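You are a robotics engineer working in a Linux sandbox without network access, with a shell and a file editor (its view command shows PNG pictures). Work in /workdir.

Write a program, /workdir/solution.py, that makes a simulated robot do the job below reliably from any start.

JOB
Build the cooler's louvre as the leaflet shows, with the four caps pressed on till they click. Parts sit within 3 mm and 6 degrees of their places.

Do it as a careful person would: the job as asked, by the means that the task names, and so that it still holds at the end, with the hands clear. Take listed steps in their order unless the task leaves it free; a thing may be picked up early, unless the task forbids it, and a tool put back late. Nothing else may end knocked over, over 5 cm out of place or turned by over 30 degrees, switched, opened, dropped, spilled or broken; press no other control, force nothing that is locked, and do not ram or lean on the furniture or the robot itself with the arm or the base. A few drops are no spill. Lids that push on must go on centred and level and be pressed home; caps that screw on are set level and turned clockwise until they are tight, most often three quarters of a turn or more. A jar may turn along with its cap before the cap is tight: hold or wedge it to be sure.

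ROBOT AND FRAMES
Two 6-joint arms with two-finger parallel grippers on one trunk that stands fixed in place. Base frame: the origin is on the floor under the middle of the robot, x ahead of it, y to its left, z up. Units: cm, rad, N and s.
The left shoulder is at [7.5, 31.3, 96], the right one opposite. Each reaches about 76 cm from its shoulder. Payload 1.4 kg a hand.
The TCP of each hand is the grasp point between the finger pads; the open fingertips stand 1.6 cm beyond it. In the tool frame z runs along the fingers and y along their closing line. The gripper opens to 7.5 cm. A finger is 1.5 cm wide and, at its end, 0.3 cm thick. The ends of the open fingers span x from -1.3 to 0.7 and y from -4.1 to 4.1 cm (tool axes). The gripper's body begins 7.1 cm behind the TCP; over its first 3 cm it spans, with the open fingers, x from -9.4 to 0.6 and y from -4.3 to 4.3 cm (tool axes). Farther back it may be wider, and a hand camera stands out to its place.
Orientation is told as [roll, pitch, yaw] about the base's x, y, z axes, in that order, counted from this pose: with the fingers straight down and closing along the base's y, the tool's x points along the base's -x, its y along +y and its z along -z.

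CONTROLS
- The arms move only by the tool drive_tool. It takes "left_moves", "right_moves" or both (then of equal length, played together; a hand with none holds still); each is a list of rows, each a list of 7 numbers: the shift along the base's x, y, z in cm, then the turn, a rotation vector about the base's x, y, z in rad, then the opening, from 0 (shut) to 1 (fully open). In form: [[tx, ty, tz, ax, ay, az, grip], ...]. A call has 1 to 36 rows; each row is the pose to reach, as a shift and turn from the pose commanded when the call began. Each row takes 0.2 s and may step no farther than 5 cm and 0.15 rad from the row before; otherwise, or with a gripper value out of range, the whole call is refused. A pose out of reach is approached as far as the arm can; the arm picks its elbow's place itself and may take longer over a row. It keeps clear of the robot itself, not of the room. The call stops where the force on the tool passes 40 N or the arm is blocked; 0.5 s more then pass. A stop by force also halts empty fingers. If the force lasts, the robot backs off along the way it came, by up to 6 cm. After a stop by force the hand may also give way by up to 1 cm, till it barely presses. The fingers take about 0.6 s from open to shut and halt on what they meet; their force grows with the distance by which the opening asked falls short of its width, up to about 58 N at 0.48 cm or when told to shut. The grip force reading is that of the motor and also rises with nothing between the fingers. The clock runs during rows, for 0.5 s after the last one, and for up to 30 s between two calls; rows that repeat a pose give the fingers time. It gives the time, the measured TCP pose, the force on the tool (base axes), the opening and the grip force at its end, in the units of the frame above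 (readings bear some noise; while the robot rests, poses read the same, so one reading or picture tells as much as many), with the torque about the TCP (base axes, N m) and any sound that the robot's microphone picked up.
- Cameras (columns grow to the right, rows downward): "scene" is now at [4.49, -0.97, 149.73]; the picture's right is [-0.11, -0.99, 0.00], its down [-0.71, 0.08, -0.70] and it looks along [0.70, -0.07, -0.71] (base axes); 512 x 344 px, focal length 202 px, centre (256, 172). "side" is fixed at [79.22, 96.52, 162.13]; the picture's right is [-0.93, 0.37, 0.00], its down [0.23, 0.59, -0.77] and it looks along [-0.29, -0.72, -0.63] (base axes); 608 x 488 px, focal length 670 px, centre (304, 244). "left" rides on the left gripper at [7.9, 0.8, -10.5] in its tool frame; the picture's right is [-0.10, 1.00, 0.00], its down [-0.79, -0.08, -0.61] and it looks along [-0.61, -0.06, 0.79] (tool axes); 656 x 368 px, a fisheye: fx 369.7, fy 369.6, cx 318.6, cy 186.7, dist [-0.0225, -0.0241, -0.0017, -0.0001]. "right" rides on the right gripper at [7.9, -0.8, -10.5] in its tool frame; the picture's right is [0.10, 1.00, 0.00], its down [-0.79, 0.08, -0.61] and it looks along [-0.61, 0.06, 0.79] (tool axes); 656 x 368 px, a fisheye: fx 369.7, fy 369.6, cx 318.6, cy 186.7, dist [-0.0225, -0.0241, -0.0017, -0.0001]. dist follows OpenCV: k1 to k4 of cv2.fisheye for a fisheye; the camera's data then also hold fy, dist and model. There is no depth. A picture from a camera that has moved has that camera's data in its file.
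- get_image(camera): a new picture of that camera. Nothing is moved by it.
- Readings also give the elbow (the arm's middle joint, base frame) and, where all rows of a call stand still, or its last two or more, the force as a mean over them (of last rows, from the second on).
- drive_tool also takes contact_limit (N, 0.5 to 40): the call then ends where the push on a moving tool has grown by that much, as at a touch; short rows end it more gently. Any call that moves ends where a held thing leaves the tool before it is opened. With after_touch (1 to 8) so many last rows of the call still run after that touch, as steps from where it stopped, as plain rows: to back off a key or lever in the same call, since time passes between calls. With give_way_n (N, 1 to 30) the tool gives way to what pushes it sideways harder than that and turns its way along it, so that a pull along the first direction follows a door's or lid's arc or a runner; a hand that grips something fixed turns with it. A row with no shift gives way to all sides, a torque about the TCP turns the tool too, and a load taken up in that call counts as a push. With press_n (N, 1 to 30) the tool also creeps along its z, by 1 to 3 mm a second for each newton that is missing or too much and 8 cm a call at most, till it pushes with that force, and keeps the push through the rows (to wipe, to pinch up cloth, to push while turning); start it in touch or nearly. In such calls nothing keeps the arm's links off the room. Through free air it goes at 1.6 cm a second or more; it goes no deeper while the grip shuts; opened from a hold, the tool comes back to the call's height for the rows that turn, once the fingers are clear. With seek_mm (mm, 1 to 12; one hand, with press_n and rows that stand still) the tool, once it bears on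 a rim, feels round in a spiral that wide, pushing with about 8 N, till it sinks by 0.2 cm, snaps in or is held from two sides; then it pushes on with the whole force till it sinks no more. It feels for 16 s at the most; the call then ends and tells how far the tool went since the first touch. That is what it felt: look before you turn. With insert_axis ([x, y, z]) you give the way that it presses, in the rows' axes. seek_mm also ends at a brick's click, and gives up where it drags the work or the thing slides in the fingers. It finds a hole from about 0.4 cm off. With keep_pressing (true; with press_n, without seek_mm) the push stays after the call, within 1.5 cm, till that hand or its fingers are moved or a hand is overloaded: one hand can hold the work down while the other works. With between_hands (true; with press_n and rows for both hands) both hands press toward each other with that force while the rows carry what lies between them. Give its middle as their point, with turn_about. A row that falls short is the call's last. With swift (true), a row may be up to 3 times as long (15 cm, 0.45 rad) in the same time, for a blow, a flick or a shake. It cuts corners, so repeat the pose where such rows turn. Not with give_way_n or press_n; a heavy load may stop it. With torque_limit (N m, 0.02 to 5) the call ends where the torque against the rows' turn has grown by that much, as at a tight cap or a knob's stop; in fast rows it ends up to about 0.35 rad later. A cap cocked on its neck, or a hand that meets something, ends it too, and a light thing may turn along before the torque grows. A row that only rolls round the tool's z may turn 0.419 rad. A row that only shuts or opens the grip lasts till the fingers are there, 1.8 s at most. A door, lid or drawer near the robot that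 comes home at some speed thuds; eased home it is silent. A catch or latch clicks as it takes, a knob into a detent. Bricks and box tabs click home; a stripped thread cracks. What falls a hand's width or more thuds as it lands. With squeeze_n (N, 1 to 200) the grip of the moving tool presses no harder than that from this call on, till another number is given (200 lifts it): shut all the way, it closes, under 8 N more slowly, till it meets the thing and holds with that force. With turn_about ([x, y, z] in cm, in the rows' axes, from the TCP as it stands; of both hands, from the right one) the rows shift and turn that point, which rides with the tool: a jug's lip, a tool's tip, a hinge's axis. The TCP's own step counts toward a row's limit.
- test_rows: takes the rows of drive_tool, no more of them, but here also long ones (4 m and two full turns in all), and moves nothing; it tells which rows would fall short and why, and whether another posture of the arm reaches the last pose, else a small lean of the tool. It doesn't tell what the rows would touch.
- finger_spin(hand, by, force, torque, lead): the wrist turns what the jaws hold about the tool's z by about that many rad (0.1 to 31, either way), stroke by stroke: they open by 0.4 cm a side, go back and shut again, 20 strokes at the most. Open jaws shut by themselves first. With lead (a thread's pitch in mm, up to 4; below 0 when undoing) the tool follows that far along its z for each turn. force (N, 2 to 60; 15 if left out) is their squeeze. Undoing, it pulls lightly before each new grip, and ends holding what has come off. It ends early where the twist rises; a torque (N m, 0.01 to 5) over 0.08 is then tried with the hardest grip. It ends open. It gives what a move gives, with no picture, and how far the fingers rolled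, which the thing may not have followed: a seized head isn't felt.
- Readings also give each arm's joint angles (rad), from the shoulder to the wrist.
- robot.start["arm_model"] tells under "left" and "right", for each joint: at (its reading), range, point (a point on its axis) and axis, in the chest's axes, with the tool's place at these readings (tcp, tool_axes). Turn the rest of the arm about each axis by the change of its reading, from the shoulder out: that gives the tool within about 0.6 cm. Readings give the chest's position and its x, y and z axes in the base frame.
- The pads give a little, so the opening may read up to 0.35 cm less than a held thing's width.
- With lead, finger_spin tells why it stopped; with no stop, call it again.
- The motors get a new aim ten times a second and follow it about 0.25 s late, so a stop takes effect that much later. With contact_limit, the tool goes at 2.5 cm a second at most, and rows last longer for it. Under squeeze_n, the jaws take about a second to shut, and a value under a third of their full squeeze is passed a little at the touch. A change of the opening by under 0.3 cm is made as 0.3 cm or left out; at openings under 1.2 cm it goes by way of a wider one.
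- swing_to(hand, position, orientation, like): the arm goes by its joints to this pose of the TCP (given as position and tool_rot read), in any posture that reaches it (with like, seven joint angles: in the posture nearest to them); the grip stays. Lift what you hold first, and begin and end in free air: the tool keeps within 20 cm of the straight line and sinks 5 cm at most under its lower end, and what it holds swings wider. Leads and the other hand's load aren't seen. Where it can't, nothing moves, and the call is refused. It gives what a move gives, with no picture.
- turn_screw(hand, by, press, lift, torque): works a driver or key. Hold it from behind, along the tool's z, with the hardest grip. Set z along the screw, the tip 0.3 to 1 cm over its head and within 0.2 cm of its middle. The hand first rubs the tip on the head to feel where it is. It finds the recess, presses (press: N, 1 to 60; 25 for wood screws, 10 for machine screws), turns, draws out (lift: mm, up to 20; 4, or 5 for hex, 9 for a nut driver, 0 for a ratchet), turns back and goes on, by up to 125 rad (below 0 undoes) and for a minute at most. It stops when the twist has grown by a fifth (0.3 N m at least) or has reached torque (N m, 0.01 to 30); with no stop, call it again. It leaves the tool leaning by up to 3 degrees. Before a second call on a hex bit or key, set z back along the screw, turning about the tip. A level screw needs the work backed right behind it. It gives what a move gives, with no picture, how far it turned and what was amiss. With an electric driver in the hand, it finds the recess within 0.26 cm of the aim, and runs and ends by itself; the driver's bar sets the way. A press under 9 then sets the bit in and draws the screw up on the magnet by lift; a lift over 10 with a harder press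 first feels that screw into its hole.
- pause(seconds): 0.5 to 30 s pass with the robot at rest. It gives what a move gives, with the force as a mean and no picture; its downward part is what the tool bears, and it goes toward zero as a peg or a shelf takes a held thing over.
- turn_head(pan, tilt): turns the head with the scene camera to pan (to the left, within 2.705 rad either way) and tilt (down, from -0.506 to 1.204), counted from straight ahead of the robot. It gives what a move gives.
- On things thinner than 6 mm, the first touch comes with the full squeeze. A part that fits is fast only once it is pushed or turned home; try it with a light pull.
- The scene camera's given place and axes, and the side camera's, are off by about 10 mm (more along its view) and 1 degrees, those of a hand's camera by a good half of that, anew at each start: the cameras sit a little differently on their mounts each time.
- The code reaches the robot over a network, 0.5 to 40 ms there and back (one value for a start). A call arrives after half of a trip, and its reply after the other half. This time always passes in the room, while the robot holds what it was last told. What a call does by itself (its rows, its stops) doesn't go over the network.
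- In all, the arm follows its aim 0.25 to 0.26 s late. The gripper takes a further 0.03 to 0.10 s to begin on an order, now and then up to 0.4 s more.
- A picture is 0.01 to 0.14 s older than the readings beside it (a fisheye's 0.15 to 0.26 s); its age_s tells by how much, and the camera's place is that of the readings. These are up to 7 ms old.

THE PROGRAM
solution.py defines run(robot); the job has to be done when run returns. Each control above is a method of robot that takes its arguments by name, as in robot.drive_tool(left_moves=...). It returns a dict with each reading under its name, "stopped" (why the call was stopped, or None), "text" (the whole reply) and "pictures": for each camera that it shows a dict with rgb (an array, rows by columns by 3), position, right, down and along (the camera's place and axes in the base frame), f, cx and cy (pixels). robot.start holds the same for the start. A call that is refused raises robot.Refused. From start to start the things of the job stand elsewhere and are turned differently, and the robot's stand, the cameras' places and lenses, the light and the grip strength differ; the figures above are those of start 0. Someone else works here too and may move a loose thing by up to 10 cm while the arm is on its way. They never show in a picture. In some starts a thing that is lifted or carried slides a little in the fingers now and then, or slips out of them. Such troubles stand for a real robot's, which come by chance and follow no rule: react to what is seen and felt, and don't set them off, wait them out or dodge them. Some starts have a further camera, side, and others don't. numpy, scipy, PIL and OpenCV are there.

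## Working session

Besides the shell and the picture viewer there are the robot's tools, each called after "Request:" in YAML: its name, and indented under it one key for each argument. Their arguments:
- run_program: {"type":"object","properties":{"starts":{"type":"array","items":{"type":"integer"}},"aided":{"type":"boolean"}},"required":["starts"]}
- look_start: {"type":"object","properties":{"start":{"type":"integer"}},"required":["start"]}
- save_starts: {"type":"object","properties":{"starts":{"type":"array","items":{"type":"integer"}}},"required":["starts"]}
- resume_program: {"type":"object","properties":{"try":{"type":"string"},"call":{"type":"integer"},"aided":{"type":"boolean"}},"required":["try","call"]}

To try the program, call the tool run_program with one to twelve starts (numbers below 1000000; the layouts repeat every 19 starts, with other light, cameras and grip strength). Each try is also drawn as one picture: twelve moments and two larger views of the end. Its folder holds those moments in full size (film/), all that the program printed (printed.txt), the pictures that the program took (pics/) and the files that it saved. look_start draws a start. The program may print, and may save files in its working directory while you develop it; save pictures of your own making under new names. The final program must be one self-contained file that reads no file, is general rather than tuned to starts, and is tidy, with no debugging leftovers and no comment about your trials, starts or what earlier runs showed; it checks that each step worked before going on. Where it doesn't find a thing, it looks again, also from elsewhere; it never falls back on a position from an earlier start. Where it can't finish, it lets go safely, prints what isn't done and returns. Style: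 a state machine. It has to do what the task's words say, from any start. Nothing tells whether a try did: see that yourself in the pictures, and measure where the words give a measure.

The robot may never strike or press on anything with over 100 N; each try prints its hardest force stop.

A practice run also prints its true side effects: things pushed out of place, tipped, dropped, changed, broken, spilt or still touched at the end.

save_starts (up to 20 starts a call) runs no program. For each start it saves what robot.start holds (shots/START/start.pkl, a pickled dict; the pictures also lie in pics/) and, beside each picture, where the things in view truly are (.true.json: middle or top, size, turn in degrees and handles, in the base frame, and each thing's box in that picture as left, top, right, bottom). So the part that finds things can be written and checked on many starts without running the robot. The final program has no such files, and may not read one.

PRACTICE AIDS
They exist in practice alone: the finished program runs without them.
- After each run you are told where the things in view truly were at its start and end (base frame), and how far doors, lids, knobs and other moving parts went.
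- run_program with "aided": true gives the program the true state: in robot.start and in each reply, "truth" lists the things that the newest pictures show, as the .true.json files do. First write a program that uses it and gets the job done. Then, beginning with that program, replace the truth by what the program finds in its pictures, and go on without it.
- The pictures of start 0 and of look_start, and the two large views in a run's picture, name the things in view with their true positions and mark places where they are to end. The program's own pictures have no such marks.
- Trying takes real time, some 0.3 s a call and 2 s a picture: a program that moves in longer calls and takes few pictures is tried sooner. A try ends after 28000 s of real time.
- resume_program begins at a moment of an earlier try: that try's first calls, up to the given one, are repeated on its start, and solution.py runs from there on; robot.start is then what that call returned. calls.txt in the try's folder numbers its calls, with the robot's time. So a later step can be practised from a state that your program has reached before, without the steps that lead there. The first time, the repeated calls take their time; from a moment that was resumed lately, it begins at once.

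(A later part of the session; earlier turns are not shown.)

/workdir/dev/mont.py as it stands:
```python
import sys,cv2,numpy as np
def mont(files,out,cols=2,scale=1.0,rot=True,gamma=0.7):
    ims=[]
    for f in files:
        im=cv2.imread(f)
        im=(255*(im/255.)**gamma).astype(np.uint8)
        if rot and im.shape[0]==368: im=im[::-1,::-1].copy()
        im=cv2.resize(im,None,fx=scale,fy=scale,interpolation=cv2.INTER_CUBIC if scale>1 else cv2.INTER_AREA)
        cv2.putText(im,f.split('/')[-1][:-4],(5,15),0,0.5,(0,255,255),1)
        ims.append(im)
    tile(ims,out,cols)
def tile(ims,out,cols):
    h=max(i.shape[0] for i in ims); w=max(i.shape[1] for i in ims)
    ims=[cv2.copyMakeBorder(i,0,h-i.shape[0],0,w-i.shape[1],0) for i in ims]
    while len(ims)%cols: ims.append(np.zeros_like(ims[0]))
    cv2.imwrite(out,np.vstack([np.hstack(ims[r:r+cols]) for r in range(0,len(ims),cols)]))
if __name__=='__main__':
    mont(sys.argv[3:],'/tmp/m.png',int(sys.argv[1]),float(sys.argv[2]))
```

Request:
run_program:
  starts: [0,1,2,3,4,5,6,7,8,9]
  aided: true

```text
start 0: the program ran to its end; ended at 19 s after 17 calls; force stops 0; side effects: none; picture: runs/005_start0/film.png
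truly, at the start (base frame, cm): vane middle [46.5, 36.9, 76.0], turned -62.0 degrees; vane middle [47.8, 34.4, 76.0], turned -62.0 degrees; vane middle [49.1, 31.9, 76.0], turned -62.0 degrees; vane middle [50.4, 29.5, 76.0], turned -62.0 degrees; vane middle [51.7, 27.0, 76.0], turned -62.0 degrees; vane middle [53.0, 24.5, 76.0], turned -62.0 degrees; vane middle [54.3, 22.0, 76.0], turned -62.0 degrees; vane middle [55.6, 19.6, 76.0], turned -62.0 degrees; link bar middle [40.4, -37.5, 75.8], turned 104.0 degrees; keeper strip middle [53.1, -31.7, 75.4], turned -98.0 degrees; keeper strip middle [58.5, -32.5, 75.4], turned -98.0 degrees; press cap middle [71.9, -31.8, 74.5], turned -5.0 degrees; press cap middle [44.6, -13.8, 74.5], turned -159.0 degrees; press cap middle [67.7, -20.5, 74.5], turned 95.0 degrees; press cap middle [64.1, -18.9, 74.5], turned 177.0 degrees; strip rest middle [55.8, -32.1, 74.3], turned -98.0 degrees
truly, at the end (base frame, cm): vane middle [46.5, 36.9, 76.0], turned -62.0 degrees; vane middle [47.8, 34.4, 76.0], turned -62.0 degrees; vane middle [49.1, 31.9, 76.0], turned -62.0 degrees; vane middle [50.4, 29.5, 76.0], turned -62.0 degrees; vane middle [51.7, 27.0, 76.0], turned -62.0 degrees; vane middle [53.0, 24.5, 76.0], turned -62.0 degrees; vane middle [54.3, 22.0, 76.0], turned -62.0 degrees; vane middle [55.6, 19.6, 76.0], turned -62.0 degrees; link bar middle [40.4, -37.5, 75.8], turned 104.0 degrees; keeper strip middle [53.1, -31.7, 75.4], turned -98.0 degrees; keeper strip middle [58.5, -32.5, 75.4], turned -98.0 degrees; press cap middle [71.9, -31.8, 74.5], turned -5.0 degrees; press cap middle [44.6, -13.8, 74.5], turned -159.0 degrees; press cap middle [67.7, -20.5, 74.5], turned 95.0 degrees; press cap middle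 [64.1, -18.9, 74.5], turned 177.0 degrees; louvre frame middle [56.3, -2.2, 77.3], turned -92.0 degrees
14

start 1: the program ran to its end; ended at 21 s after 17 calls; force stops 0; side effects: none; picture: runs/005_start1/film.png
truly, at the start (base frame, cm): vane middle [45.8, 55.8, 76.9], turned -88.0 degrees; vane middle [45.9, 53.0, 76.9], turned -88.0 degrees; vane middle [46.0, 50.2, 76.9], turned -88.0 degrees; vane middle [46.1, 47.4, 76.9], turned -88.0 degrees; vane middle [46.2, 44.6, 76.9], turned -88.0 degrees; vane middle [46.3, 41.8, 76.9], turned -88.0 degrees; vane middle [46.4, 39.0, 76.9], turned -88.0 degrees; vane middle [46.5, 36.2, 76.9], turned -88.0 degrees; link bar middle [44.0, -16.2, 76.7], turned -107.0 degrees; keeper strip middle [56.6, -23.9, 76.3], turned -76.0 degrees; keeper strip middle [61.9, -22.6, 76.3], turned -76.0 degrees; press cap middle [37.3, -19.5, 75.4], turned -93.0 degrees; press cap middle [74.3, -11.1, 75.4], turned -155.0 degrees; press cap middle [69.4, -29.4, 75.4], turned -170.0 degrees; vane stand middle [46.2, 46.0, 75.4], turned -88.0 degrees; strip rest middle [59.2, -23.2, 75.2], turned -76.0 degrees
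truly, at the end (base frame, cm): vane middle [45.8, 55.8, 76.9], turned -88.0 degrees; vane middle [45.9, 53.0, 76.9], turned -88.0 degrees; vane middle [46.0, 50.2, 76.9], turned -88.0 degrees; vane middle [46.1, 47.4, 76.9], turned -88.0 degrees; vane middle [46.2, 44.6, 76.9], turned -88.0 degrees; vane middle [46.3, 41.8, 76.9], turned -88.0 degrees; vane middle [46.4, 39.0, 76.9], turned -88.0 degrees; vane middle [46.5, 36.2, 76.9], turned -88.0 degrees; link bar middle [44.0, -16.2, 76.7], turned -107.0 degrees; keeper strip middle [56.6, -23.9, 76.3], turned -76.0 degrees; keeper strip middle [61.9, -22.6, 76.3], turned -76.0 degrees; press cap middle [37.3, -19.5, 75.4], turned -93.0 degrees; press cap middle [69.4, -29.4, 75.4], turned -170.0 degrees; louvre frame middle [52.5, 11.5, 78.3], turned -85.0 degrees; louvre leaflet middle [79.9, 23.8, 87.9], turned -78.0 degrees; strip rest middle [59.2, -23.2, 75.2], turned -76.0 degrees
15

start 2: the program ran to its end; ended at 20 s after 17 calls; force stops 0; side effects: none; picture: runs/005_start2/film.png
truly, at the start (base frame, cm): vane middle [55.1, 33.2, 75.7], turned -82.0 degrees; vane middle [55.5, 30.4, 75.7], turned -82.0 degrees; vane middle [55.9, 27.7, 75.7], turned -82.0 degrees; vane middle [56.3, 24.9, 75.7], turned -82.0 degrees; vane middle [56.7, 22.1, 75.7], turned -82.0 degrees; vane middle [57.1, 19.3, 75.7], turned -82.0 degrees; vane middle [57.5, 16.6, 75.7], turned -82.0 degrees; vane middle [57.9, 13.8, 75.7], turned -82.0 degrees; link bar middle [44.1, -29.8, 75.5], turned -96.0 degrees; keeper strip middle [54.7, -40.9, 75.1], turned -90.0 degrees; keeper strip middle [60.1, -40.9, 75.1], turned -90.0 degrees; press cap middle [74.1, -23.7, 74.2], turned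 -151.0 degrees; press cap middle [52.2, -21.7, 74.2], turned -174.0 degrees; press cap middle [49.4, -31.0, 74.2], turned -56.0 degrees; press cap middle [69.7, -19.2, 74.2], turned 19.0 degrees; strip rest middle [57.4, -40.9, 74.0], turned -90.0 degrees
truly, at the end (base frame, cm): vane middle [55.1, 33.2, 75.7], turned -82.0 degrees; vane middle [55.5, 30.4, 75.7], turned -82.0 degrees; vane middle [55.9, 27.7, 75.7], turned -82.0 degrees; vane middle [56.3, 24.9, 75.7], turned -82.0 degrees; vane middle [56.7, 22.1, 75.7], turned -82.0 degrees; vane middle [57.1, 19.3, 75.7], turned -82.0 degrees; vane middle [57.5, 16.6, 75.7], turned -82.0 degrees; vane middle [57.9, 13.8, 75.7], turned -82.0 degrees; link bar middle [44.1, -29.8, 75.5], turned -96.0 degrees; keeper strip middle [54.7, -40.9, 75.1], turned -90.0 degrees; keeper strip middle [60.1, -40.9, 75.1], turned -90.0 degrees; press cap middle [74.1, -23.7, 74.2], turned -151.0 degrees; press cap middle [52.2, -21.7, 74.2], turned -174.0 degrees; press cap middle [49.4, -31.0, 74.2], turned -56.0 degrees; press cap middle [69.7, -19.2, 74.2], turned 19.0 degrees; vane stand middle [56.5, 23.5, 74.1], turned -82.0 degrees
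16

start 3: the program ran to its end; ended at 19 s after 17 calls; force stops 0; side effects: none; picture: runs/005_start3/film.png
truly, at the start (base frame, cm): vane middle [58.4, 26.7, 76.4], turned -127.0 degrees; vane middle [56.8, 24.4, 76.4], turned -127.0 degrees; vane middle [55.1, 22.2, 76.4], turned -127.0 degrees; vane middle [53.4, 19.9, 76.4], turned -127.0 degrees; vane middle [51.8, 17.7, 76.4], turned -127.0 degrees; vane middle [50.1, 15.4, 76.4], turned -127.0 degrees; vane middle [48.4, 13.2, 76.4], turned -127.0 degrees; vane middle [46.8, 10.9, 76.4], turned -127.0 degrees; link bar middle [40.6, -56.8, 76.2], turned 70.0 degrees; keeper strip middle [51.1, -47.7, 75.8], turned -104.0 degrees; keeper strip middle [56.3, -49.0, 75.8], turned -104.0 degrees; press cap middle [45.7, -36.4, 74.9], turned -20.0 degrees; press cap middle [40.4, -13.2, 74.9], turned 58.0 degrees; press cap middle [36.2, -43.5, 74.9], turned -163.0 degrees; press cap middle [64.0, -39.3, 74.9], turned 88.0 degrees; strip rest middle [53.7, -48.4, 74.7], turned -104.0 degrees
truly, at the end (base frame, cm): vane middle [58.4, 26.7, 76.4], turned -127.0 degrees; vane middle [56.8, 24.4, 76.4], turned -127.0 degrees; vane middle [55.1, 22.2, 76.4], turned -127.0 degrees; vane middle [53.4, 19.9, 76.4], turned -127.0 degrees; vane middle [51.8, 17.7, 76.4], turned -127.0 degrees; vane middle [50.1, 15.4, 76.4], turned -127.0 degrees; vane middle [48.4, 13.2, 76.4], turned -127.0 degrees; vane middle [46.8, 10.9, 76.4], turned -127.0 degrees; link bar middle [40.6, -56.8, 76.2], turned 70.0 degrees; keeper strip middle [51.1, -47.7, 75.8], turned -104.0 degrees; keeper strip middle [56.3, -49.0, 75.8], turned -104.0 degrees; press cap middle [45.7, -36.4, 74.9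], turned -20.0 degrees; press cap middle [40.4, -13.2, 74.9], turned 58.0 degrees; press cap middle [36.2, -43.5, 74.9], turned -163.0 degrees; press cap middle [64.0, -39.3, 74.9], turned 88.0 degrees; vane stand middle [52.6, 18.8, 74.8], turned -127.0 degrees
15

start 4: the program ran to its end; ended at 20 s after 17 calls; force stops 0; side effects: none; picture: runs/005_start4/film.png
truly, at the start (base frame, cm): vane middle [54.0, 42.9, 76.4], turned -96.0 degrees; vane middle [53.7, 40.1, 76.4], turned -96.0 degrees; vane middle [53.4, 37.3, 76.4], turned -96.0 degrees; vane middle [53.1, 34.6, 76.4], turned -96.0 degrees; vane middle [52.8, 31.8, 76.4], turned -96.0 degrees; vane middle [52.5, 29.0, 76.4], turned -96.0 degrees; vane middle [52.2, 26.2, 76.4], turned -96.0 degrees; vane middle [51.9, 23.4, 76.4], turned -96.0 degrees; link bar middle [38.7, -22.0, 76.2], turned 67.0 degrees; keeper strip middle [47.8, -30.5, 75.8], turned -86.0 degrees; keeper strip middle [53.2, -30.1, 75.8], turned -86.0 degrees; press cap middle [66.8, 0.3, 74.9], turned 141.0 degrees; press cap middle [54.7, -13.0, 74.9], turned 155.0 degrees; press cap middle [37.7, -8.9, 74.9], turned 115.0 degrees; press cap middle [62.6, -30.5, 74.9], turned 71.0 degrees; strip rest middle [50.5, -30.3, 74.7], turned -86.0 degrees
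truly, at the end (base frame, cm): vane middle [54.0, 42.9, 76.4], turned -96.0 degrees; vane middle [53.7, 40.1, 76.4], turned -96.0 degrees; vane middle [53.4, 37.3, 76.4], turned -96.0 degrees; vane middle [53.1, 34.6, 76.4], turned -96.0 degrees; vane middle [52.8, 31.8, 76.4], turned -96.0 degrees; vane middle [52.5, 29.0, 76.4], turned -96.0 degrees; vane middle [52.2, 26.2, 76.4], turned -96.0 degrees; vane middle [51.9, 23.4, 76.4], turned -96.0 degrees; link bar middle [38.7, -22.0, 76.2], turned 67.0 degrees; keeper strip middle [47.8, -30.5, 75.8], turned -86.0 degrees; keeper strip middle [53.2, -30.1, 75.8], turned -86.0 degrees; press cap middle [66.8, 0.3, 74.9], turned 141.0 degrees; press cap middle [54.7, -13.0, 74.9], turned 155.0 degrees; press cap middle [37.7, -8.9, 74.9], turned 115.0 degrees; press cap middle [62.6, -30.5, 74.9], turned 71.0 degrees; louvre frame middle [53.7, 3.8, 77.8], turned -93.0 degrees
15

start 5: the program ran to its end; ended at 20 s after 17 calls; force stops 0; side effects: none; picture: runs/005_start5/film.png
truly, at the start (base frame, cm): vane middle [27.6, 31.3, 75.4], turned -47.0 degrees; vane middle [29.6, 29.2, 75.4], turned -47.0 degrees; vane middle [31.5, 27.2, 75.4], turned -47.0 degrees; vane middle [33.4, 25.2, 75.4], turned -47.0 degrees; vane middle [35.3, 23.1, 75.4], turned -47.0 degrees; vane middle [37.3, 21.1, 75.4], turned -47.0 degrees; vane middle [39.2, 19.1, 75.4], turned -47.0 degrees; vane middle [41.1, 17.0, 75.4], turned -47.0 degrees; link bar middle [58.7, -40.0, 75.2], turned -47.0 degrees; keeper strip middle [64.9, -30.7, 74.8], turned -47.0 degrees; keeper strip middle [68.8, -27.0, 74.8], turned -47.0 degrees; press cap middle [60.2, -47.8, 73.9], turned 130.0 degrees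; press cap middle [53.2, -40.5, 73.9], turned 78.0 degrees; press cap middle [39.9, -27.1, 73.9], turned -2.0 degrees; vane stand middle [34.4, 24.1, 73.8], turned -47.0 degrees; louvre frame middle [46.0, -6.3, 76.7], turned -51.0 degrees
truly, at the end (base frame, cm): vane middle [27.6, 31.3, 75.4], turned -47.0 degrees; vane middle [29.6, 29.2, 75.4], turned -47.0 degrees; vane middle [31.5, 27.2, 75.4], turned -47.0 degrees; vane middle [33.4, 25.2, 75.4], turned -47.0 degrees; vane middle [35.3, 23.1, 75.4], turned -47.0 degrees; vane middle [37.3, 21.1, 75.4], turned -47.0 degrees; vane middle [39.2, 19.1, 75.4], turned -47.0 degrees; vane middle [41.1, 17.0, 75.4], turned -47.0 degrees; link bar middle [58.7, -40.0, 75.2], turned -47.0 degrees; keeper strip middle [64.9, -30.7, 74.8], turned -47.0 degrees; keeper strip middle [68.8, -27.0, 74.8], turned -47.0 degrees; press cap middle [60.2, -47.8, 73.9], turned 130.0 degrees; press cap middle [74.8, -25.1, 73.9], turned -94.0 degrees; press cap middle [53.2, -40.5, 73.9], turned 78.0 degrees; press cap middle [39.9, -27.1, 73.9], turned -2.0 degrees; louvre frame middle [46.0, -6.3, 76.7], turned -51.0 degrees
17

start 6: the program ran to its end; ended at 20 s after 17 calls; force stops 0; side effects: none; picture: runs/005_start6/film.png
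truly, at the start (base frame, cm): vane middle [54.4, 38.4, 76.0], turned -89.0 degrees; vane middle [54.5, 35.6, 76.0], turned -89.0 degrees; vane middle [54.5, 32.8, 76.0], turned -89.0 degrees; vane middle [54.6, 30.0, 76.0], turned -89.0 degrees; vane middle [54.6, 27.2, 76.0], turned -89.0 degrees; vane middle [54.7, 24.4, 76.0], turned -89.0 degrees; vane middle [54.7, 21.6, 76.0], turned -89.0 degrees; vane middle [54.8, 18.8, 76.0], turned -89.0 degrees; link bar middle [43.3, -45.7, 75.8], turned -96.0 degrees; keeper strip middle [56.5, -38.1, 75.4], turned -74.0 degrees; keeper strip middle [61.7, -36.6, 75.4], turned -74.0 degrees; press cap middle [78.2, -32.8, 74.5], turned -69.0 degrees; press cap middle [45.0, -24.0, 74.5], turned 11.0 degrees; press cap middle [68.2, -52.6, 74.5], turned 122.0 degrees; strip rest middle [59.1, -37.4, 74.3], turned -74.0 degrees; vane stand middle [54.6, 28.6, 74.5], turned -89.0 degrees
truly, at the end (base frame, cm): vane middle [54.4, 38.4, 76.0], turned -89.0 degrees; vane middle [54.5, 35.6, 76.0], turned -89.0 degrees; vane middle [54.5, 32.8, 76.0], turned -89.0 degrees; vane middle [54.6, 30.0, 76.0], turned -89.0 degrees; vane middle [54.6, 27.2, 76.0], turned -89.0 degrees; vane middle [54.7, 24.4, 76.0], turned -89.0 degrees; vane middle [54.7, 21.6, 76.0], turned -89.0 degrees; vane middle [54.8, 18.8, 76.0], turned -89.0 degrees; link bar middle [43.3, -45.7, 75.8], turned -96.0 degrees; keeper strip middle [56.5, -38.1, 75.4], turned -74.0 degrees; keeper strip middle [61.7, -36.6, 75.4], turned -74.0 degrees; press cap middle [78.2, -32.8, 74.5], turned -69.0 degrees; press cap middle [45.0, -24.0, 74.5], turned 11.0 degrees; press cap middle [68.2, -52.6, 74.5], turned 122.0 degrees; louvre frame middle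 [56.0, -3.6, 77.4], turned -87.0 degrees; vane stand middle [54.6, 28.6, 74.5], turned -89.0 degrees
15

start 7: the program ran to its end; ended at 19 s after 17 calls; force stops 0; side effects: none; picture: runs/005_start7/film.png
truly, at the start (base frame, cm): vane middle [56.8, 39.5, 77.3], turned -98.0 degrees; vane middle [56.4, 36.7, 77.3], turned -98.0 degrees; vane middle [56.0, 34.0, 77.3], turned -98.0 degrees; vane middle [55.6, 31.2, 77.3], turned -98.0 degrees; vane middle [55.2, 28.4, 77.3], turned -98.0 degrees; vane middle [54.8, 25.6, 77.3], turned -98.0 degrees; vane middle [54.4, 22.9, 77.3], turned -98.0 degrees; vane middle [54.0, 20.1, 77.3], turned -98.0 degrees; link bar middle [41.2, -32.6, 77.1], turned -97.0 degrees; keeper strip middle [49.8, -36.6, 76.7], turned -71.0 degrees; keeper strip middle [54.9, -34.8, 76.7], turned -71.0 degrees; press cap middle [68.9, -35.5, 75.8], turned -121.0 degrees; press cap middle [61.3, -51.8, 75.8], turned 52.0 degrees; press cap middle [78.4, -43.4, 75.8], turned -166.0 degrees; strip rest middle [52.3, -35.7, 75.6], turned -71.0 degrees; vane stand middle [55.4, 29.8, 75.7], turned -98.0 degrees
truly, at the end (base frame, cm): vane middle [56.8, 39.5, 77.3], turned -98.0 degrees; vane middle [56.4, 36.7, 77.3], turned -98.0 degrees; vane middle [56.0, 34.0, 77.3], turned -98.0 degrees; vane middle [55.6, 31.2, 77.3], turned -98.0 degrees; vane middle [55.2, 28.4, 77.3], turned -98.0 degrees; vane middle [54.8, 25.6, 77.3], turned -98.0 degrees; vane middle [54.4, 22.9, 77.3], turned -98.0 degrees; vane middle [54.0, 20.1, 77.3], turned -98.0 degrees; link bar middle [41.2, -32.6, 77.1], turned -97.0 degrees; keeper strip middle [49.8, -36.6, 76.7], turned -71.0 degrees; keeper strip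 middle [54.9, -34.8, 76.7], turned -71.0 degrees; press cap middle [68.9, -35.5, 75.8], turned -121.0 degrees; press cap middle [61.3, -51.8, 75.8], turned 52.0 degrees; press cap middle [78.4, -43.4, 75.8], turned -166.0 degrees; louvre frame middle [57.5, -2.8, 78.6], turned -92.0 degrees; vane stand middle [55.4, 29.8, 75.7], turned -98.0 degrees
15

start 8: the program ran to its end; ended at 20 s after 17 calls; force stops 0; side effects: none; picture: runs/005_start8/film.png
truly, at the start (base frame, cm): vane middle [58.2, 46.3, 77.1], turned -104.0 degrees; vane middle [57.6, 43.6, 77.1], turned -104.0 degrees; vane middle [56.9, 40.9, 77.1], turned -104.0 degrees; vane middle [56.2, 38.1, 77.1], turned -104.0 degrees; vane middle [55.5, 35.4, 77.1], turned -104.0 degrees; vane middle [54.8, 32.7, 77.1], turned -104.0 degrees; vane middle [54.2, 30.0, 77.1], turned -104.0 degrees; vane middle [53.5, 27.3, 77.1], turned -104.0 degrees; link bar middle [44.8, -27.0, 76.9], turned 116.0 degrees; keeper strip middle [52.6, -23.7, 76.5], turned -82.0 degrees; keeper strip middle [57.9, -23.0, 76.5], turned -82.0 degrees; press cap middle [68.1, -27.1, 75.6], turned -3.0 degrees; press cap middle [40.7, -14.1, 75.6], turned -78.0 degrees; press cap middle [72.5, -19.5, 75.6], turned -79.0 degrees; strip rest middle [55.2, -23.4, 75.4], turned -82.0 degrees
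truly, at the end (base frame, cm): vane middle [58.2, 46.3, 77.1], turned -104.0 degrees; vane middle [57.6, 43.6, 77.1], turned -104.0 degrees; vane middle [56.9, 40.9, 77.1], turned -104.0 degrees; vane middle [56.2, 38.1, 77.1], turned -104.0 degrees; vane middle [55.5, 35.4, 77.1], turned -104.0 degrees; vane middle [54.8, 32.7, 77.1], turned -104.0 degrees; vane middle [54.2, 30.0, 77.1], turned -104.0 degrees; vane middle [53.5, 27.3, 77.1], turned -104.0 degrees; link bar middle [44.8, -27.0, 76.9], turned 116.0 degrees; keeper strip middle [52.6, -23.7, 76.5], turned -82.0 degrees; keeper strip middle [57.9, -23.0, 76.5], turned -82.0 degrees; press cap middle [68.1, -27.1, 75.6], turned -3.0 degrees; press cap middle [40.7, -14.1, 75.6], turned -78.0 degrees; press cap middle [72.5, -19.5, 75.6], turned -79.0 degrees; press cap middle [65.8, -12.3, 75.6], turned -35.0 degrees; louvre frame middle [52.8, 6.2, 78.5], turned -84.0 degrees
15

start 9: the program ran to its end; ended at 20 s after 17 calls; force stops 0; side effects: none; picture: runs/005_start9/film.png
truly, at the start (base frame, cm): vane middle [51.7, 50.6, 75.8], turned -89.0 degrees; vane middle [51.7, 47.8, 75.8], turned -89.0 degrees; vane middle [51.7, 45.0, 75.8], turned -89.0 degrees; vane middle [51.8, 42.2, 75.8], turned -89.0 degrees; vane middle [51.8, 39.4, 75.8], turned -89.0 degrees; vane middle [51.9, 36.6, 75.8], turned -89.0 degrees; vane middle [51.9, 33.8, 75.8], turned -89.0 degrees; vane middle [51.9, 31.0, 75.8], turned -89.0 degrees; link bar middle [40.3, -22.4, 75.6], turned -76.0 degrees; keeper strip middle [50.9, -27.3, 75.2], turned -86.0 degrees; keeper strip middle [56.3, -26.9, 75.2], turned -86.0 degrees; press cap middle [42.0, 6.9, 74.3], turned 93.0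 degrees; press cap middle [66.0, -38.3, 74.3], turned -68.0 degrees; press cap middle [65.5, -23.7, 74.3], turned -140.0 degrees; press cap middle [40.2, -37.7, 74.3], turned -91.0 degrees; strip rest middle [53.6, -27.1, 74.1], turned -86.0 degrees
truly, at the end (base frame, cm): vane middle [51.7, 50.6, 75.8], turned -89.0 degrees; vane middle [51.7, 47.8, 75.8], turned -89.0 degrees; vane middle [51.7, 45.0, 75.8], turned -89.0 degrees; vane middle [51.8, 42.2, 75.8], turned -89.0 degrees; vane middle [51.8, 39.4, 75.8], turned -89.0 degrees; vane middle [51.9, 36.6, 75.8], turned -89.0 degrees; vane middle [51.9, 33.8, 75.8], turned -89.0 degrees; vane middle [51.9, 31.0, 75.8], turned -89.0 degrees; link bar middle [40.3, -22.4, 75.6], turned -76.0 degrees; keeper strip middle [50.9, -27.3, 75.2], turned -86.0 degrees; keeper strip middle [56.3, -26.9, 75.2], turned -86.0 degrees; press cap middle [42.0, 6.9, 74.3], turned 93.0 degrees; press cap middle [66.0, -38.3, 74.3], turned -68.0 degrees; press cap middle [65.5, -23.7, 74.3], turned -140.0 degrees; press cap middle [40.2, -37.7, 74.3], turned -91.0 degrees; louvre frame middle [53.4, 6.0, 77.1], turned -92.0 degrees
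16
```

Request:
run_program:
  starts: [10,11,12,13,14,15,16,17,18]
  aided: true

```text
start 10: the program ran to its end; ended at 19 s after 17 calls; force stops 0; side effects: none; picture: runs/006_start10/film.png
truly, at the start (base frame, cm): vane middle [48.6, 33.1, 76.7], turned -66.0 degrees; vane middle [49.7, 30.6, 76.7], turned -66.0 degrees; vane middle [50.8, 28.0, 76.7], turned -66.0 degrees; vane middle [52.0, 25.4, 76.7], turned -66.0 degrees; vane middle [53.1, 22.9, 76.7], turned -66.0 degrees; vane middle [54.2, 20.3, 76.7], turned -66.0 degrees; vane middle [55.3, 17.7, 76.7], turned -66.0 degrees; vane middle [56.4, 15.2, 76.7], turned -66.0 degrees; link bar middle [44.5, -33.0, 76.5], turned -82.0 degrees; keeper strip middle [62.9, -40.0, 76.1], turned -99.0 degrees; keeper strip middle [68.2, -40.9, 76.1], turned -99.0 degrees; press cap middle [74.2, -4.1, 75.2], turned 94.0 degrees; press cap middle [39.4, -28.1, 75.2], turned 94.0 degrees; press cap middle [56.3, -36.5, 75.2], turned 146.0 degrees; press cap middle [45.2, -51.0, 75.2], turned -179.0 degrees; vane stand middle [52.5, 24.1, 75.1], turned -66.0 degrees
truly, at the end (base frame, cm): vane middle [48.6, 33.1, 76.7], turned -66.0 degrees; vane middle [49.7, 30.6, 76.7], turned -66.0 degrees; vane middle [50.8, 28.0, 76.7], turned -66.0 degrees; vane middle [52.0, 25.4, 76.7], turned -66.0 degrees; vane middle [53.1, 22.9, 76.7], turned -66.0 degrees; vane middle [54.2, 20.3, 76.7], turned -66.0 degrees; vane middle [55.3, 17.7, 76.7], turned -66.0 degrees; vane middle [56.4, 15.2, 76.7], turned -66.0 degrees; link bar middle [44.5, -33.0, 76.5], turned -82.0 degrees; keeper strip middle [62.9, -40.0, 76.1], turned -99.0 degrees; keeper strip middle [68.2, -40.9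, 76.1], turned -99.0 degrees; press cap middle [74.2, -4.1, 75.2], turned 94.0 degrees; press cap middle [39.4, -28.1, 75.2], turned 94.0 degrees; press cap middle [56.3, -36.5, 75.2], turned 146.0 degrees; press cap middle [45.2, -51.0, 75.2], turned -179.0 degrees; vane stand middle [52.5, 24.1, 75.1], turned -66.0 degrees
14

start 11: the program ran to its end; ended at 20 s after 17 calls; force stops 0; side effects: none; picture: runs/006_start11/film.png
truly, at the start (base frame, cm): vane middle [50.5, 43.1, 76.0], turned -84.0 degrees; vane middle [50.8, 40.3, 76.0], turned -84.0 degrees; vane middle [51.1, 37.6, 76.0], turned -84.0 degrees; vane middle [51.4, 34.8, 76.0], turned -84.0 degrees; vane middle [51.7, 32.0, 76.0], turned -84.0 degrees; vane middle [52.0, 29.2, 76.0], turned -84.0 degrees; vane middle [52.3, 26.4, 76.0], turned -84.0 degrees; vane middle [52.6, 23.6, 76.0], turned -84.0 degrees; link bar middle [46.2, -25.8, 75.8], turned 99.0 degrees; keeper strip middle [56.2, -34.1, 75.4], turned -85.0 degrees; keeper strip middle [61.6, -33.6, 75.4], turned -85.0 degrees; press cap middle [42.7, 3.4, 74.5], turned 2.0 degrees; press cap middle [62.5, -15.7, 74.5], turned -48.0 degrees; press cap middle [69.8, -31.1, 74.5], turned -112.0 degrees; vane stand middle [51.5, 33.4, 74.4], turned -84.0 degrees; strip rest middle [58.9, -33.9, 74.3], turned -85.0 degrees
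truly, at the end (base frame, cm): vane middle [50.5, 43.1, 76.0], turned -84.0 degrees; vane middle [50.8, 40.3, 76.0], turned -84.0 degrees; vane middle [51.1, 37.6, 76.0], turned -84.0 degrees; vane middle [51.4, 34.8, 76.0], turned -84.0 degrees; vane middle [51.7, 32.0, 76.0], turned -84.0 degrees; vane middle [52.0, 29.2, 76.0], turned -84.0 degrees; vane middle [52.3, 26.4, 76.0], turned -84.0 degrees; vane middle [52.6, 23.6, 76.0], turned -84.0 degrees; link bar middle [46.2, -25.8, 75.8], turned 99.0 degrees; keeper strip middle [56.2, -34.1, 75.4], turned -85.0 degrees; keeper strip middle [61.6, -33.6, 75.4], turned -85.0 degrees; press cap middle [42.7, 3.4, 74.5], turned 2.0 degrees; press cap middle [62.5, -15.7, 74.5], turned -48.0 degrees; press cap middle [69.8, -31.1, 74.5], turned -112.0 degrees; press cap middle [72.4, -5.1, 74.5], turned -78.0 degrees; louvre frame middle [56.1, 1.7, 77.3], turned -84.0 degrees
15

start 12: the program ran to its end; ended at 20 s after 17 calls; force stops 0; side effects: none; picture: runs/006_start12/film.png
truly, at the start (base frame, cm): vane middle [55.5, 42.6, 76.7], turned -93.0 degrees; vane middle [55.4, 39.8, 76.7], turned -93.0 degrees; vane middle [55.2, 37.0, 76.7], turned -93.0 degrees; vane middle [55.1, 34.2, 76.7], turned -93.0 degrees; vane middle [54.9, 31.4, 76.7], turned -93.0 degrees; vane middle [54.8, 28.6, 76.7], turned -93.0 degrees; vane middle [54.6, 25.8, 76.7], turned -93.0 degrees; vane middle [54.5, 23.0, 76.7], turned -93.0 degrees; link bar middle [40.3, -37.8, 76.5], turned -94.0 degrees; keeper strip middle [46.8, -37.3, 76.1], turned -105.0 degrees; keeper strip middle [52.1, -38.7, 76.1], turned -105.0 degrees; press cap middle [68.5, -19.9, 75.2], turned -128.0 degrees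; press cap middle [47.9, -20.3, 75.2], turned 39.0 degrees; press cap middle [60.3, -51.7, 75.2], turned 154.0 degrees; strip rest middle [49.5, -38.0, 75.0], turned -105.0 degrees; vane stand middle [55.0, 32.8, 75.2], turned -93.0 degrees
truly, at the end (base frame, cm): vane middle [55.5, 42.6, 76.7], turned -93.0 degrees; vane middle [55.4, 39.8, 76.7], turned -93.0 degrees; vane middle [55.2, 37.0, 76.7], turned -93.0 degrees; vane middle [55.1, 34.2, 76.7], turned -93.0 degrees; vane middle [54.9, 31.4, 76.7], turned -93.0 degrees; vane middle [54.8, 28.6, 76.7], turned -93.0 degrees; vane middle [54.6, 25.8, 76.7], turned -93.0 degrees; vane middle [54.5, 23.0, 76.7], turned -93.0 degrees; link bar middle [40.3, -37.8, 76.5], turned -94.0 degrees; keeper strip middle [46.8, -37.3, 76.1], turned -105.0 degrees; keeper strip middle [52.1, -38.7, 76.1], turned -105.0 degrees; press cap middle [68.5, -19.9, 75.2], turned -128.0 degrees; press cap middle [47.9, -20.3, 75.2], turned 39.0 degrees; press cap middle [65.3, -15.0, 75.2], turned -144.0 degrees; press cap middle [60.3, -51.7, 75.2], turned 154.0 degrees; louvre frame middle [54.3, -1.8, 78.1], turned -94.0 degrees
16

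start 13: the program ran to its end; ended at 20 s after 17 calls; force stops 0; side effects: none; picture: runs/006_start13/film.png
truly, at the start (base frame, cm): vane middle [55.4, 45.0, 76.3], turned -85.0 degrees; vane middle [55.6, 42.2, 76.3], turned -85.0 degrees; vane middle [55.9, 39.5, 76.3], turned -85.0 degrees; vane middle [56.2, 36.7, 76.3], turned -85.0 degrees; vane middle [56.4, 33.9, 76.3], turned -85.0 degrees; vane middle [56.7, 31.1, 76.3], turned -85.0 degrees; vane middle [57.0, 28.3, 76.3], turned -85.0 degrees; vane middle [57.2, 25.5, 76.3], turned -85.0 degrees; link bar middle [43.2, -38.6, 76.1], turned -78.0 degrees; keeper strip middle [52.2, -27.0, 75.7], turned -93.0 degrees; keeper strip middle [57.5, -27.3, 75.7], turned -93.0 degrees; press cap middle [38.6, -0.1, 74.8], turned -5.0 degrees; press cap middle [38.9, -8.3, 74.8], turned 101.0 degrees; press cap middle [60.9, -42.6, 74.8], turned -101.0 degrees; strip rest middle [54.8, -27.1, 74.6], turned -93.0 degrees
truly, at the end (base frame, cm): vane middle [55.4, 45.0, 76.3], turned -85.0 degrees; vane middle [55.6, 42.2, 76.3], turned -85.0 degrees; vane middle [55.9, 39.5, 76.3], turned -85.0 degrees; vane middle [56.2, 36.7, 76.3], turned -85.0 degrees; vane middle [56.4, 33.9, 76.3], turned -85.0 degrees; vane middle [56.7, 31.1, 76.3], turned -85.0 degrees; vane middle [57.0, 28.3, 76.3], turned -85.0 degrees; vane middle [57.2, 25.5, 76.3], turned -85.0 degrees; link bar middle [43.2, -38.6, 76.1], turned -78.0 degrees; keeper strip middle [52.2, -27.0, 75.7], turned -93.0 degrees; keeper strip middle [57.5, -27.3, 75.7], turned -93.0 degrees; press cap middle [38.6, -0.1, 74.8], turned -5.0 degrees; press cap middle [71.2, 3.5, 74.8], turned 32.0 degrees; press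 cap middle [38.9, -8.3, 74.8], turned 101.0 degrees; press cap middle [60.9, -42.6, 74.8], turned -101.0 degrees; louvre frame middle [55.2, 4.8, 77.6], turned -88.0 degrees
16

start 14: the program ran to its end; ended at 20 s after 17 calls; force stops 0; side effects: none; picture: runs/006_start14/film.png
truly, at the start (base frame, cm): vane middle [43.4, 44.7, 75.9], turned -76.0 degrees; vane middle [44.1, 42.0, 75.9], turned -76.0 degrees; vane middle [44.8, 39.3, 75.9], turned -76.0 degrees; vane middle [45.4, 36.6, 75.9], turned -76.0 degrees; vane middle [46.1, 33.8, 75.9], turned -76.0 degrees; vane middle [46.8, 31.1, 75.9], turned -76.0 degrees; vane middle [47.4, 28.4, 75.9], turned -76.0 degrees; vane middle [48.1, 25.7, 75.9], turned -76.0 degrees; link bar middle [38.4, 9.3, 75.7], turned -76.0 degrees; keeper strip middle [51.2, -29.2, 75.3], turned -89.0 degrees; keeper strip middle [56.6, -29.1, 75.3], turned -89.0 degrees; press cap middle [62.3, -18.7, 74.4], turned 15.0 degrees; press cap middle [39.7, -11.4, 74.4], turned -5.0 degrees; press cap middle [45.1, -34.1, 74.4], turned 157.0 degrees; press cap middle [71.2, -43.0, 74.4], turned -34.0 degrees; vane stand middle [45.8, 35.2, 74.3], turned -76.0 degrees
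truly, at the end (base frame, cm): vane middle [43.4, 44.7, 75.9], turned -76.0 degrees; vane middle [44.1, 42.0, 75.9], turned -76.0 degrees; vane middle [44.8, 39.3, 75.9], turned -76.0 degrees; vane middle [45.4, 36.6, 75.9], turned -76.0 degrees; vane middle [46.1, 33.8, 75.9], turned -76.0 degrees; vane middle [46.8, 31.1, 75.9], turned -76.0 degrees; vane middle [47.4, 28.4, 75.9], turned -76.0 degrees; vane middle [48.1, 25.7, 75.9], turned -76.0 degrees; link bar middle [38.4, 9.3, 75.7], turned -76.0 degrees; keeper strip middle [51.2, -29.2, 75.3], turned -89.0 degrees; keeper strip middle [56.6, -29.1, 75.3], turned -89.0 degrees; press cap middle [62.3, -18.7, 74.4], turned 15.0 degrees; press cap middle [39.7, -11.4, 74.4], turned -5.0 degrees; press cap middle [45.1, -34.1, 74.4], turned 157.0 degrees; press cap middle [71.2, -43.0, 74.4], turned -34.0 degrees; louvre frame middle [52.9, 2.8, 77.2], turned -91.0 degrees
16

start 15: the program ran to its end; ended at 20 s after 17 calls; force stops 0; side effects: none; picture: runs/006_start15/film.png
truly, at the start (base frame, cm): vane middle [53.5, 38.6, 77.2], turned -82.0 degrees; vane middle [53.9, 35.9, 77.2], turned -82.0 degrees; vane middle [54.3, 33.1, 77.2], turned -82.0 degrees; vane middle [54.7, 30.3, 77.2], turned -82.0 degrees; vane middle [55.1, 27.6, 77.2], turned -82.0 degrees; vane middle [55.5, 24.8, 77.2], turned -82.0 degrees; vane middle [55.9, 22.0, 77.2], turned -82.0 degrees; vane middle [56.3, 19.2, 77.2], turned -82.0 degrees; link bar middle [40.4, -26.7, 77.0], turned 76.0 degrees; keeper strip middle [46.3, -33.3, 76.6], turned -92.0 degrees; keeper strip middle [51.7, -33.5, 76.6], turned -92.0 degrees; press cap middle [69.1, -18.6, 75.7], turned 96.0 degrees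; press cap middle [40.9, -3.8, 75.7], turned 171.0 degrees; press cap middle [61.8, -21.6, 75.7], turned 53.0 degrees; press cap middle [67.4, -34.6, 75.7], turned -93.0 degrees; strip rest middle [49.0, -33.4, 75.5], turned -92.0 degrees
truly, at the end (base frame, cm): vane middle [53.5, 38.6, 77.2], turned -82.0 degrees; vane middle [53.9, 35.9, 77.2], turned -82.0 degrees; vane middle [54.3, 33.1, 77.2], turned -82.0 degrees; vane middle [54.7, 30.3, 77.2], turned -82.0 degrees; vane middle [55.1, 27.6, 77.2], turned -82.0 degrees; vane middle [55.5, 24.8, 77.2], turned -82.0 degrees; vane middle [55.9, 22.0, 77.2], turned -82.0 degrees; vane middle [56.3, 19.2, 77.2], turned -82.0 degrees; link bar middle [40.4, -26.7, 77.0], turned 76.0 degrees; keeper strip middle [46.3, -33.3, 76.6], turned -92.0 degrees; keeper strip middle [51.7, -33.5, 76.6], turned -92.0 degrees; press cap middle [69.1, -18.6, 75.7], turned 96.0 degrees; press cap middle [40.9, -3.8, 75.7], turned 171.0 degrees; press cap middle [61.8, -21.6, 75.7], turned 53.0 degrees; press cap middle [67.4, -34.6, 75.7], turned -93.0 degrees; louvre frame middle [56.2, -1.5, 78.6], turned -93.0 degrees
16

start 16: the program ran to its end; ended at 19 s after 17 calls; force stops 0; side effects: none; picture: runs/006_start16/film.png
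truly, at the start (base frame, cm): vane middle [56.1, 38.4, 77.1], turned -113.0 degrees; vane middle [55.0, 35.8, 77.1], turned -113.0 degrees; vane middle [53.9, 33.2, 77.1], turned -113.0 degrees; vane middle [52.8, 30.6, 77.1], turned -113.0 degrees; vane middle [51.7, 28.1, 77.1], turned -113.0 degrees; vane middle [50.6, 25.5, 77.1], turned -113.0 degrees; vane middle [49.5, 22.9, 77.1], turned -113.0 degrees; vane middle [48.4, 20.3, 77.1], turned -113.0 degrees; link bar middle [39.0, -29.7, 76.9], turned 86.0 degrees; keeper strip middle [52.9, -37.4, 76.5], turned -82.0 degrees; keeper strip middle [58.3, -36.7, 76.5], turned -82.0 degrees; press cap middle [69.7, -36.0, 75.6], turned -88.0 degrees; press cap middle [68.6, -30.8, 75.6], turned 46.0 degrees; press cap middle [45.6, -22.3, 75.6], turned 172.0 degrees; press cap middle [72.7, -19.8, 75.6], turned -109.0 degrees; strip rest middle [55.6, -37.1, 75.4], turned -82.0 degrees
truly, at the end (base frame, cm): vane middle [56.1, 38.4, 77.1], turned -113.0 degrees; vane middle [55.0, 35.8, 77.1], turned -113.0 degrees; vane middle [53.9, 33.2, 77.1], turned -113.0 degrees; vane middle [52.8, 30.6, 77.1], turned -113.0 degrees; vane middle [51.7, 28.1, 77.1], turned -113.0 degrees; vane middle [50.6, 25.5, 77.1], turned -113.0 degrees; vane middle [49.5, 22.9, 77.1], turned -113.0 degrees; vane middle [48.4, 20.3, 77.1], turned -113.0 degrees; link bar middle [39.0, -29.7, 76.9], turned 86.0 degrees; keeper strip middle [52.9, -37.4, 76.5], turned -82.0 degrees; keeper strip middle [58.3, -36.7, 76.5], turned -82.0 degrees; press cap middle [69.7, -36.0, 75.6], turned -88.0 degrees; press cap middle [68.6, -30.8, 75.6], turned 46.0 degrees; press cap middle [45.6, -22.3, 75.6], turned 172.0 degrees;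 press cap middle [72.7, -19.8, 75.6], turned -109.0 degrees; louvre frame middle [55.5, -4.6, 78.5], turned -93.0 degrees
16

start 17: the program ran to its end; ended at 20 s after 17 calls; force stops 0; side effects: none; picture: runs/006_start17/film.png
truly, at the start (base frame, cm): vane middle [48.2, 37.8, 77.2], turned -93.0 degrees; vane middle [48.0, 35.0, 77.2], turned -93.0 degrees; vane middle [47.9, 32.2, 77.2], turned -93.0 degrees; vane middle [47.8, 29.4, 77.2], turned -93.0 degrees; vane middle [47.6, 26.6, 77.2], turned -93.0 degrees; vane middle [47.5, 23.8, 77.2], turned -93.0 degrees; vane middle [47.4, 21.0, 77.2], turned -93.0 degrees; vane middle [47.2, 18.2, 77.2], turned -93.0 degrees; link bar middle [46.5, -39.6, 77.0], turned 117.0 degrees; keeper strip middle [58.4, -32.0, 76.6], turned -106.0 degrees; keeper strip middle [63.6, -33.5, 76.6], turned -106.0 degrees; press cap middle [71.8, -5.1, 75.7], turned -152.0 degrees; press cap middle [75.3, -14.8, 75.7], turned 38.0 degrees; press cap middle [71.3, -15.1, 75.7], turned 118.0 degrees; press cap middle [47.6, -20.4, 75.7], turned 75.0 degrees; strip rest middle [61.0, -32.8, 75.5], turned -106.0 degrees
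truly, at the end (base frame, cm): vane middle [48.2, 37.8, 77.2], turned -93.0 degrees; vane middle [48.0, 35.0, 77.2], turned -93.0 degrees; vane middle [47.9, 32.2, 77.2], turned -93.0 degrees; vane middle [47.8, 29.4, 77.2], turned -93.0 degrees; vane middle [47.6, 26.6, 77.2], turned -93.0 degrees; vane middle [47.5, 23.8, 77.2], turned -93.0 degrees; vane middle [47.4, 21.0, 77.2], turned -93.0 degrees; vane middle [47.2, 18.2, 77.2], turned -93.0 degrees; link bar middle [46.5, -39.6, 77.0], turned 117.0 degrees; keeper strip middle [58.4, -32.0, 76.6], turned -106.0 degrees; keeper strip middle [63.6, -33.5, 76.6], turned -106.0 degrees; press cap middle [71.8, -5.1, 75.7], turned -152.0 degrees; press cap middle [75.3, -14.8, 75.7], turned 38.0 degrees; press cap middle [71.3, -15.1, 75.7], turned 118.0 degrees; press cap middle [47.6, -20.4, 75.7], turned 75.0 degrees; louvre frame middle [57.2, -0.8, 78.6], turned -86.0 degrees
15

start 18: the program ran to its end; ended at 19 s after 17 calls; force stops 0; side effects: none; picture: runs/006_start18/film.png
truly, at the start (base frame, cm): vane middle [51.0, 27.4, 77.2], turned -99.0 degrees; vane middle [50.6, 24.7, 77.2], turned -99.0 degrees; vane middle [50.1, 21.9, 77.2], turned -99.0 degrees; vane middle [49.7, 19.1, 77.2], turned -99.0 degrees; vane middle [49.2, 16.4, 77.2], turned -99.0 degrees; vane middle [48.8, 13.6, 77.2], turned -99.0 degrees; vane middle [48.3, 10.8, 77.2], turned -99.0 degrees; vane middle [47.9, 8.1, 77.2], turned -99.0 degrees; link bar middle [41.5, -31.7, 77.0], turned -105.0 degrees; keeper strip middle [52.9, -43.7, 76.6], turned -92.0 degrees; keeper strip middle [58.3, -43.9, 76.6], turned -92.0 degrees; press cap middle [70.1, -5.4, 75.7], turned -101.0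 degrees; press cap middle [49.2, -63.3, 75.7], turned -151.0 degrees; press cap middle [67.1, -38.0, 75.7], turned 118.0 degrees; press cap middle [64.2, -32.8, 75.7], turned -67.0 degrees; vane stand middle [49.5, 17.8, 75.7], turned -99.0 degrees
truly, at the end (base frame, cm): vane middle [51.0, 27.4, 77.2], turned -99.0 degrees; vane middle [50.6, 24.7, 77.2], turned -99.0 degrees; vane middle [50.1, 21.9, 77.2], turned -99.0 degrees; vane middle [49.7, 19.1, 77.2], turned -99.0 degrees; vane middle [49.2, 16.4, 77.2], turned -99.0 degrees; vane middle [48.8, 13.6, 77.2], turned -99.0 degrees; vane middle [48.3, 10.8, 77.2], turned -99.0 degrees; vane middle [47.9, 8.1, 77.2], turned -99.0 degrees; link bar middle [41.5, -31.7, 77.0], turned -105.0 degrees; keeper strip middle [52.9, -43.7, 76.6], turned -92.0 degrees; keeper strip middle [58.3, -43.9, 76.6], turned -92.0 degrees; press cap middle [70.1, -5.4, 75.7], turned -101.0 degrees; press cap middle [49.2, -63.3, 75.7], turned -151.0 degrees; press cap middle [67.1, -38.0, 75.7], turned 118.0 degrees; press cap middle [64.2, -32.8, 75.7], turned -67.0 degrees; vane stand middle [49.5, 17.8, 75.7], turned -99.0 degrees
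15
```

```bash
cd /workdir; cat > dev/data.py <<'E'
import pickle,glob,json,cv2,numpy as np
def load(run):
    L=[e for e in pickle.load(open(f'{run}/log.pkl','rb')) if e[0]=='pic']
    F=[f for f in sorted(glob.glob(f'{run}/pics/*.png')) if not f.split('/')[-1].startswith('000')]
    out=[]
    for e,f in zip(L,F):
        p=dict(e[5]['pictures'][e[1]]); p['rgb']=cv2.imread(f)[...,::-1].copy()
        out.append(dict(side=e[1],pic=p,read=e[6],truth=e[5].get('truth'),file=f,cmd=(e[2],e[3],e[4])))
    return out
def survey(s): return glob.glob(f'/workdir/runs/00[56]_start{s}')[0]
def truth(s):
    th={}
    for f in sorted(glob.glob(f'/workdir/shots/{s}/pics/*.true.json')):
        for t in json.load(open(f))['things']: th[(t['name'],tuple(t['centre']))]=t
    for e in pickle.load(open(f'{survey(s)}/log.pkl','rb')):
        for t in e[5].get('truth') or []: th[(t['name'],tuple(t['centre']))]=t
    names={}
    for (n,c),t in th.items(): names.setdefault(n,[]).append(t)
    return names
E
cd dev; python3 -c "
from data import *
for s in range(19):
    T=truth(s)
    f=lambda n:[(t['centre'][:2],t['yaw']) for t in T.get(n,[])]
    print(s,'tab',T['link bar'][0]['foot_top_z'][0],'frame',f('louvre frame'),'leaf',f('louvre leaflet'),'caps r',sorted(round(float(np.hypot(t['centre'][0]-6,30-abs(t['centre'][1]))),1) for t in T['press cap']))
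    if s==1: print(T['louvre leaflet'],T.keys())
"
```

```text
0 tab 73.7 frame [([56.3, -2.2], -92.0)] leaf [] caps r [41.9, 59.2, 62.4, 65.9]
1 tab 74.6 frame [([52.5, 11.5], -85.0)] leaf [([79.9, 23.8], -78.0)] caps r [33.0, 63.4, 65.3, 70.9]
[{'name': 'louvre leaflet', 'centre': [79.9, 23.8, 87.9], 'size': [42.0, 19.3, 26.5], 'yaw': -78.0, 'tilt': 0, 'foot_top_z': [74.6, 101.1]}] dict_keys(['vane', 'link bar', 'keeper strip', 'press cap', 'vane stand', 'strip rest', 'louvre frame', 'louvre leaflet'])
2 tab 73.4 frame [([56.6, -5.6], -95.0)] leaf [] caps r [43.4, 46.9, 64.6, 68.4]
3 tab 74.1 frame [([55.1, -16.4], -97.0)] leaf [] caps r [33.1, 38.3, 40.2, 58.7]
4 tab 74.1 frame [([53.7, 3.8], -93.0)] leaf [] caps r [38.1, 51.6, 56.6, 67.7]
5 tab 73.1 frame [([46.0, -6.3], -51.0)] leaf [] caps r [34.0, 48.4, 57.0, 69.0]
6 tab 73.7 frame [([56.0, -3.6], -87.0)] leaf [] caps r [39.5, 66.2, 71.2, 72.3]
7 tab 75.0 frame [([57.5, -2.8], -92.0)] leaf [] caps r [59.4, 63.1, 73.6]
8 tab 74.8 frame [([52.8, 6.2], -84.0)] leaf [] caps r [38.2, 62.2, 62.4, 67.3]
9 tab 73.5 frame [([53.4, 6.0], -92.0)] leaf [] caps r [35.1, 42.8, 59.8, 60.6]
10 tab 74.4 frame [([58.1, -7.3], -92.0)] leaf [] caps r [33.5, 44.5, 50.7, 73.0]
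11 tab 73.7 frame [([56.1, 1.7], -84.0)] leaf [] caps r [45.3, 58.3, 63.8, 70.9]
12 tab 74.4 frame [([54.3, -1.8], -94.0)] leaf [] caps r [43.0, 58.5, 61.2, 63.3]
13 tab 74.0 frame [([55.2, 4.8], -88.0)] leaf [] caps r [39.4, 44.2, 56.3, 70.4]
14 tab 73.6 frame [([52.9, 2.8], -91.0)] leaf [] caps r [38.5, 39.3, 57.4, 66.5]
15 tab 74.9 frame [([56.2, -1.5], -93.0)] leaf [] caps r [43.6, 56.4, 61.6, 64.1]
16 tab 74.8 frame [([55.5, -4.6], -93.0)] leaf [] caps r [40.3, 62.6, 64.0, 67.5]
17 tab 74.9 frame [([57.2, -0.8], -86.0)] leaf [] caps r [42.7, 67.0, 70.4, 70.9]
18 tab 74.9 frame [([57.2, -11.9], -93.0)] leaf [] caps r [54.5, 58.3, 61.6, 68.7]
```

```bash
cd /workdir; cat > dev/crop.py <<'E'
import sys,cv2,numpy as np
from mont import tile
def crop(f,x0,y0,x1,y1,s,gamma=0.7):
    im=cv2.imread(f)
    if im.shape[0]==368: im=im[::-1,::-1]
    im=im[y0:y1,x0:x1].astype(float); im=(im/im.max())**gamma*255
    return cv2.resize(im.astype(np.uint8),None,fx=s,fy=s,interpolation=cv2.INTER_CUBIC)
E
cd dev; python3 -c "
from crop import *
P='../runs/004_start3/pics/'
tile([crop(P+'020_right.png',20,230,240,368,3.5),crop(P+'022_right.png',420,230,640,368,3.5),crop(P+'008_right.png',280,120,500,258,3.5),crop(P+'059_left.png',190,200,410,338,3.5),crop(P+'052_left.png',230,220,450,358,3.5),crop(P+'063_left.png',210,0,430,215,3.0)],'/tmp/m.png',2)"
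```

```text
(no output)
```

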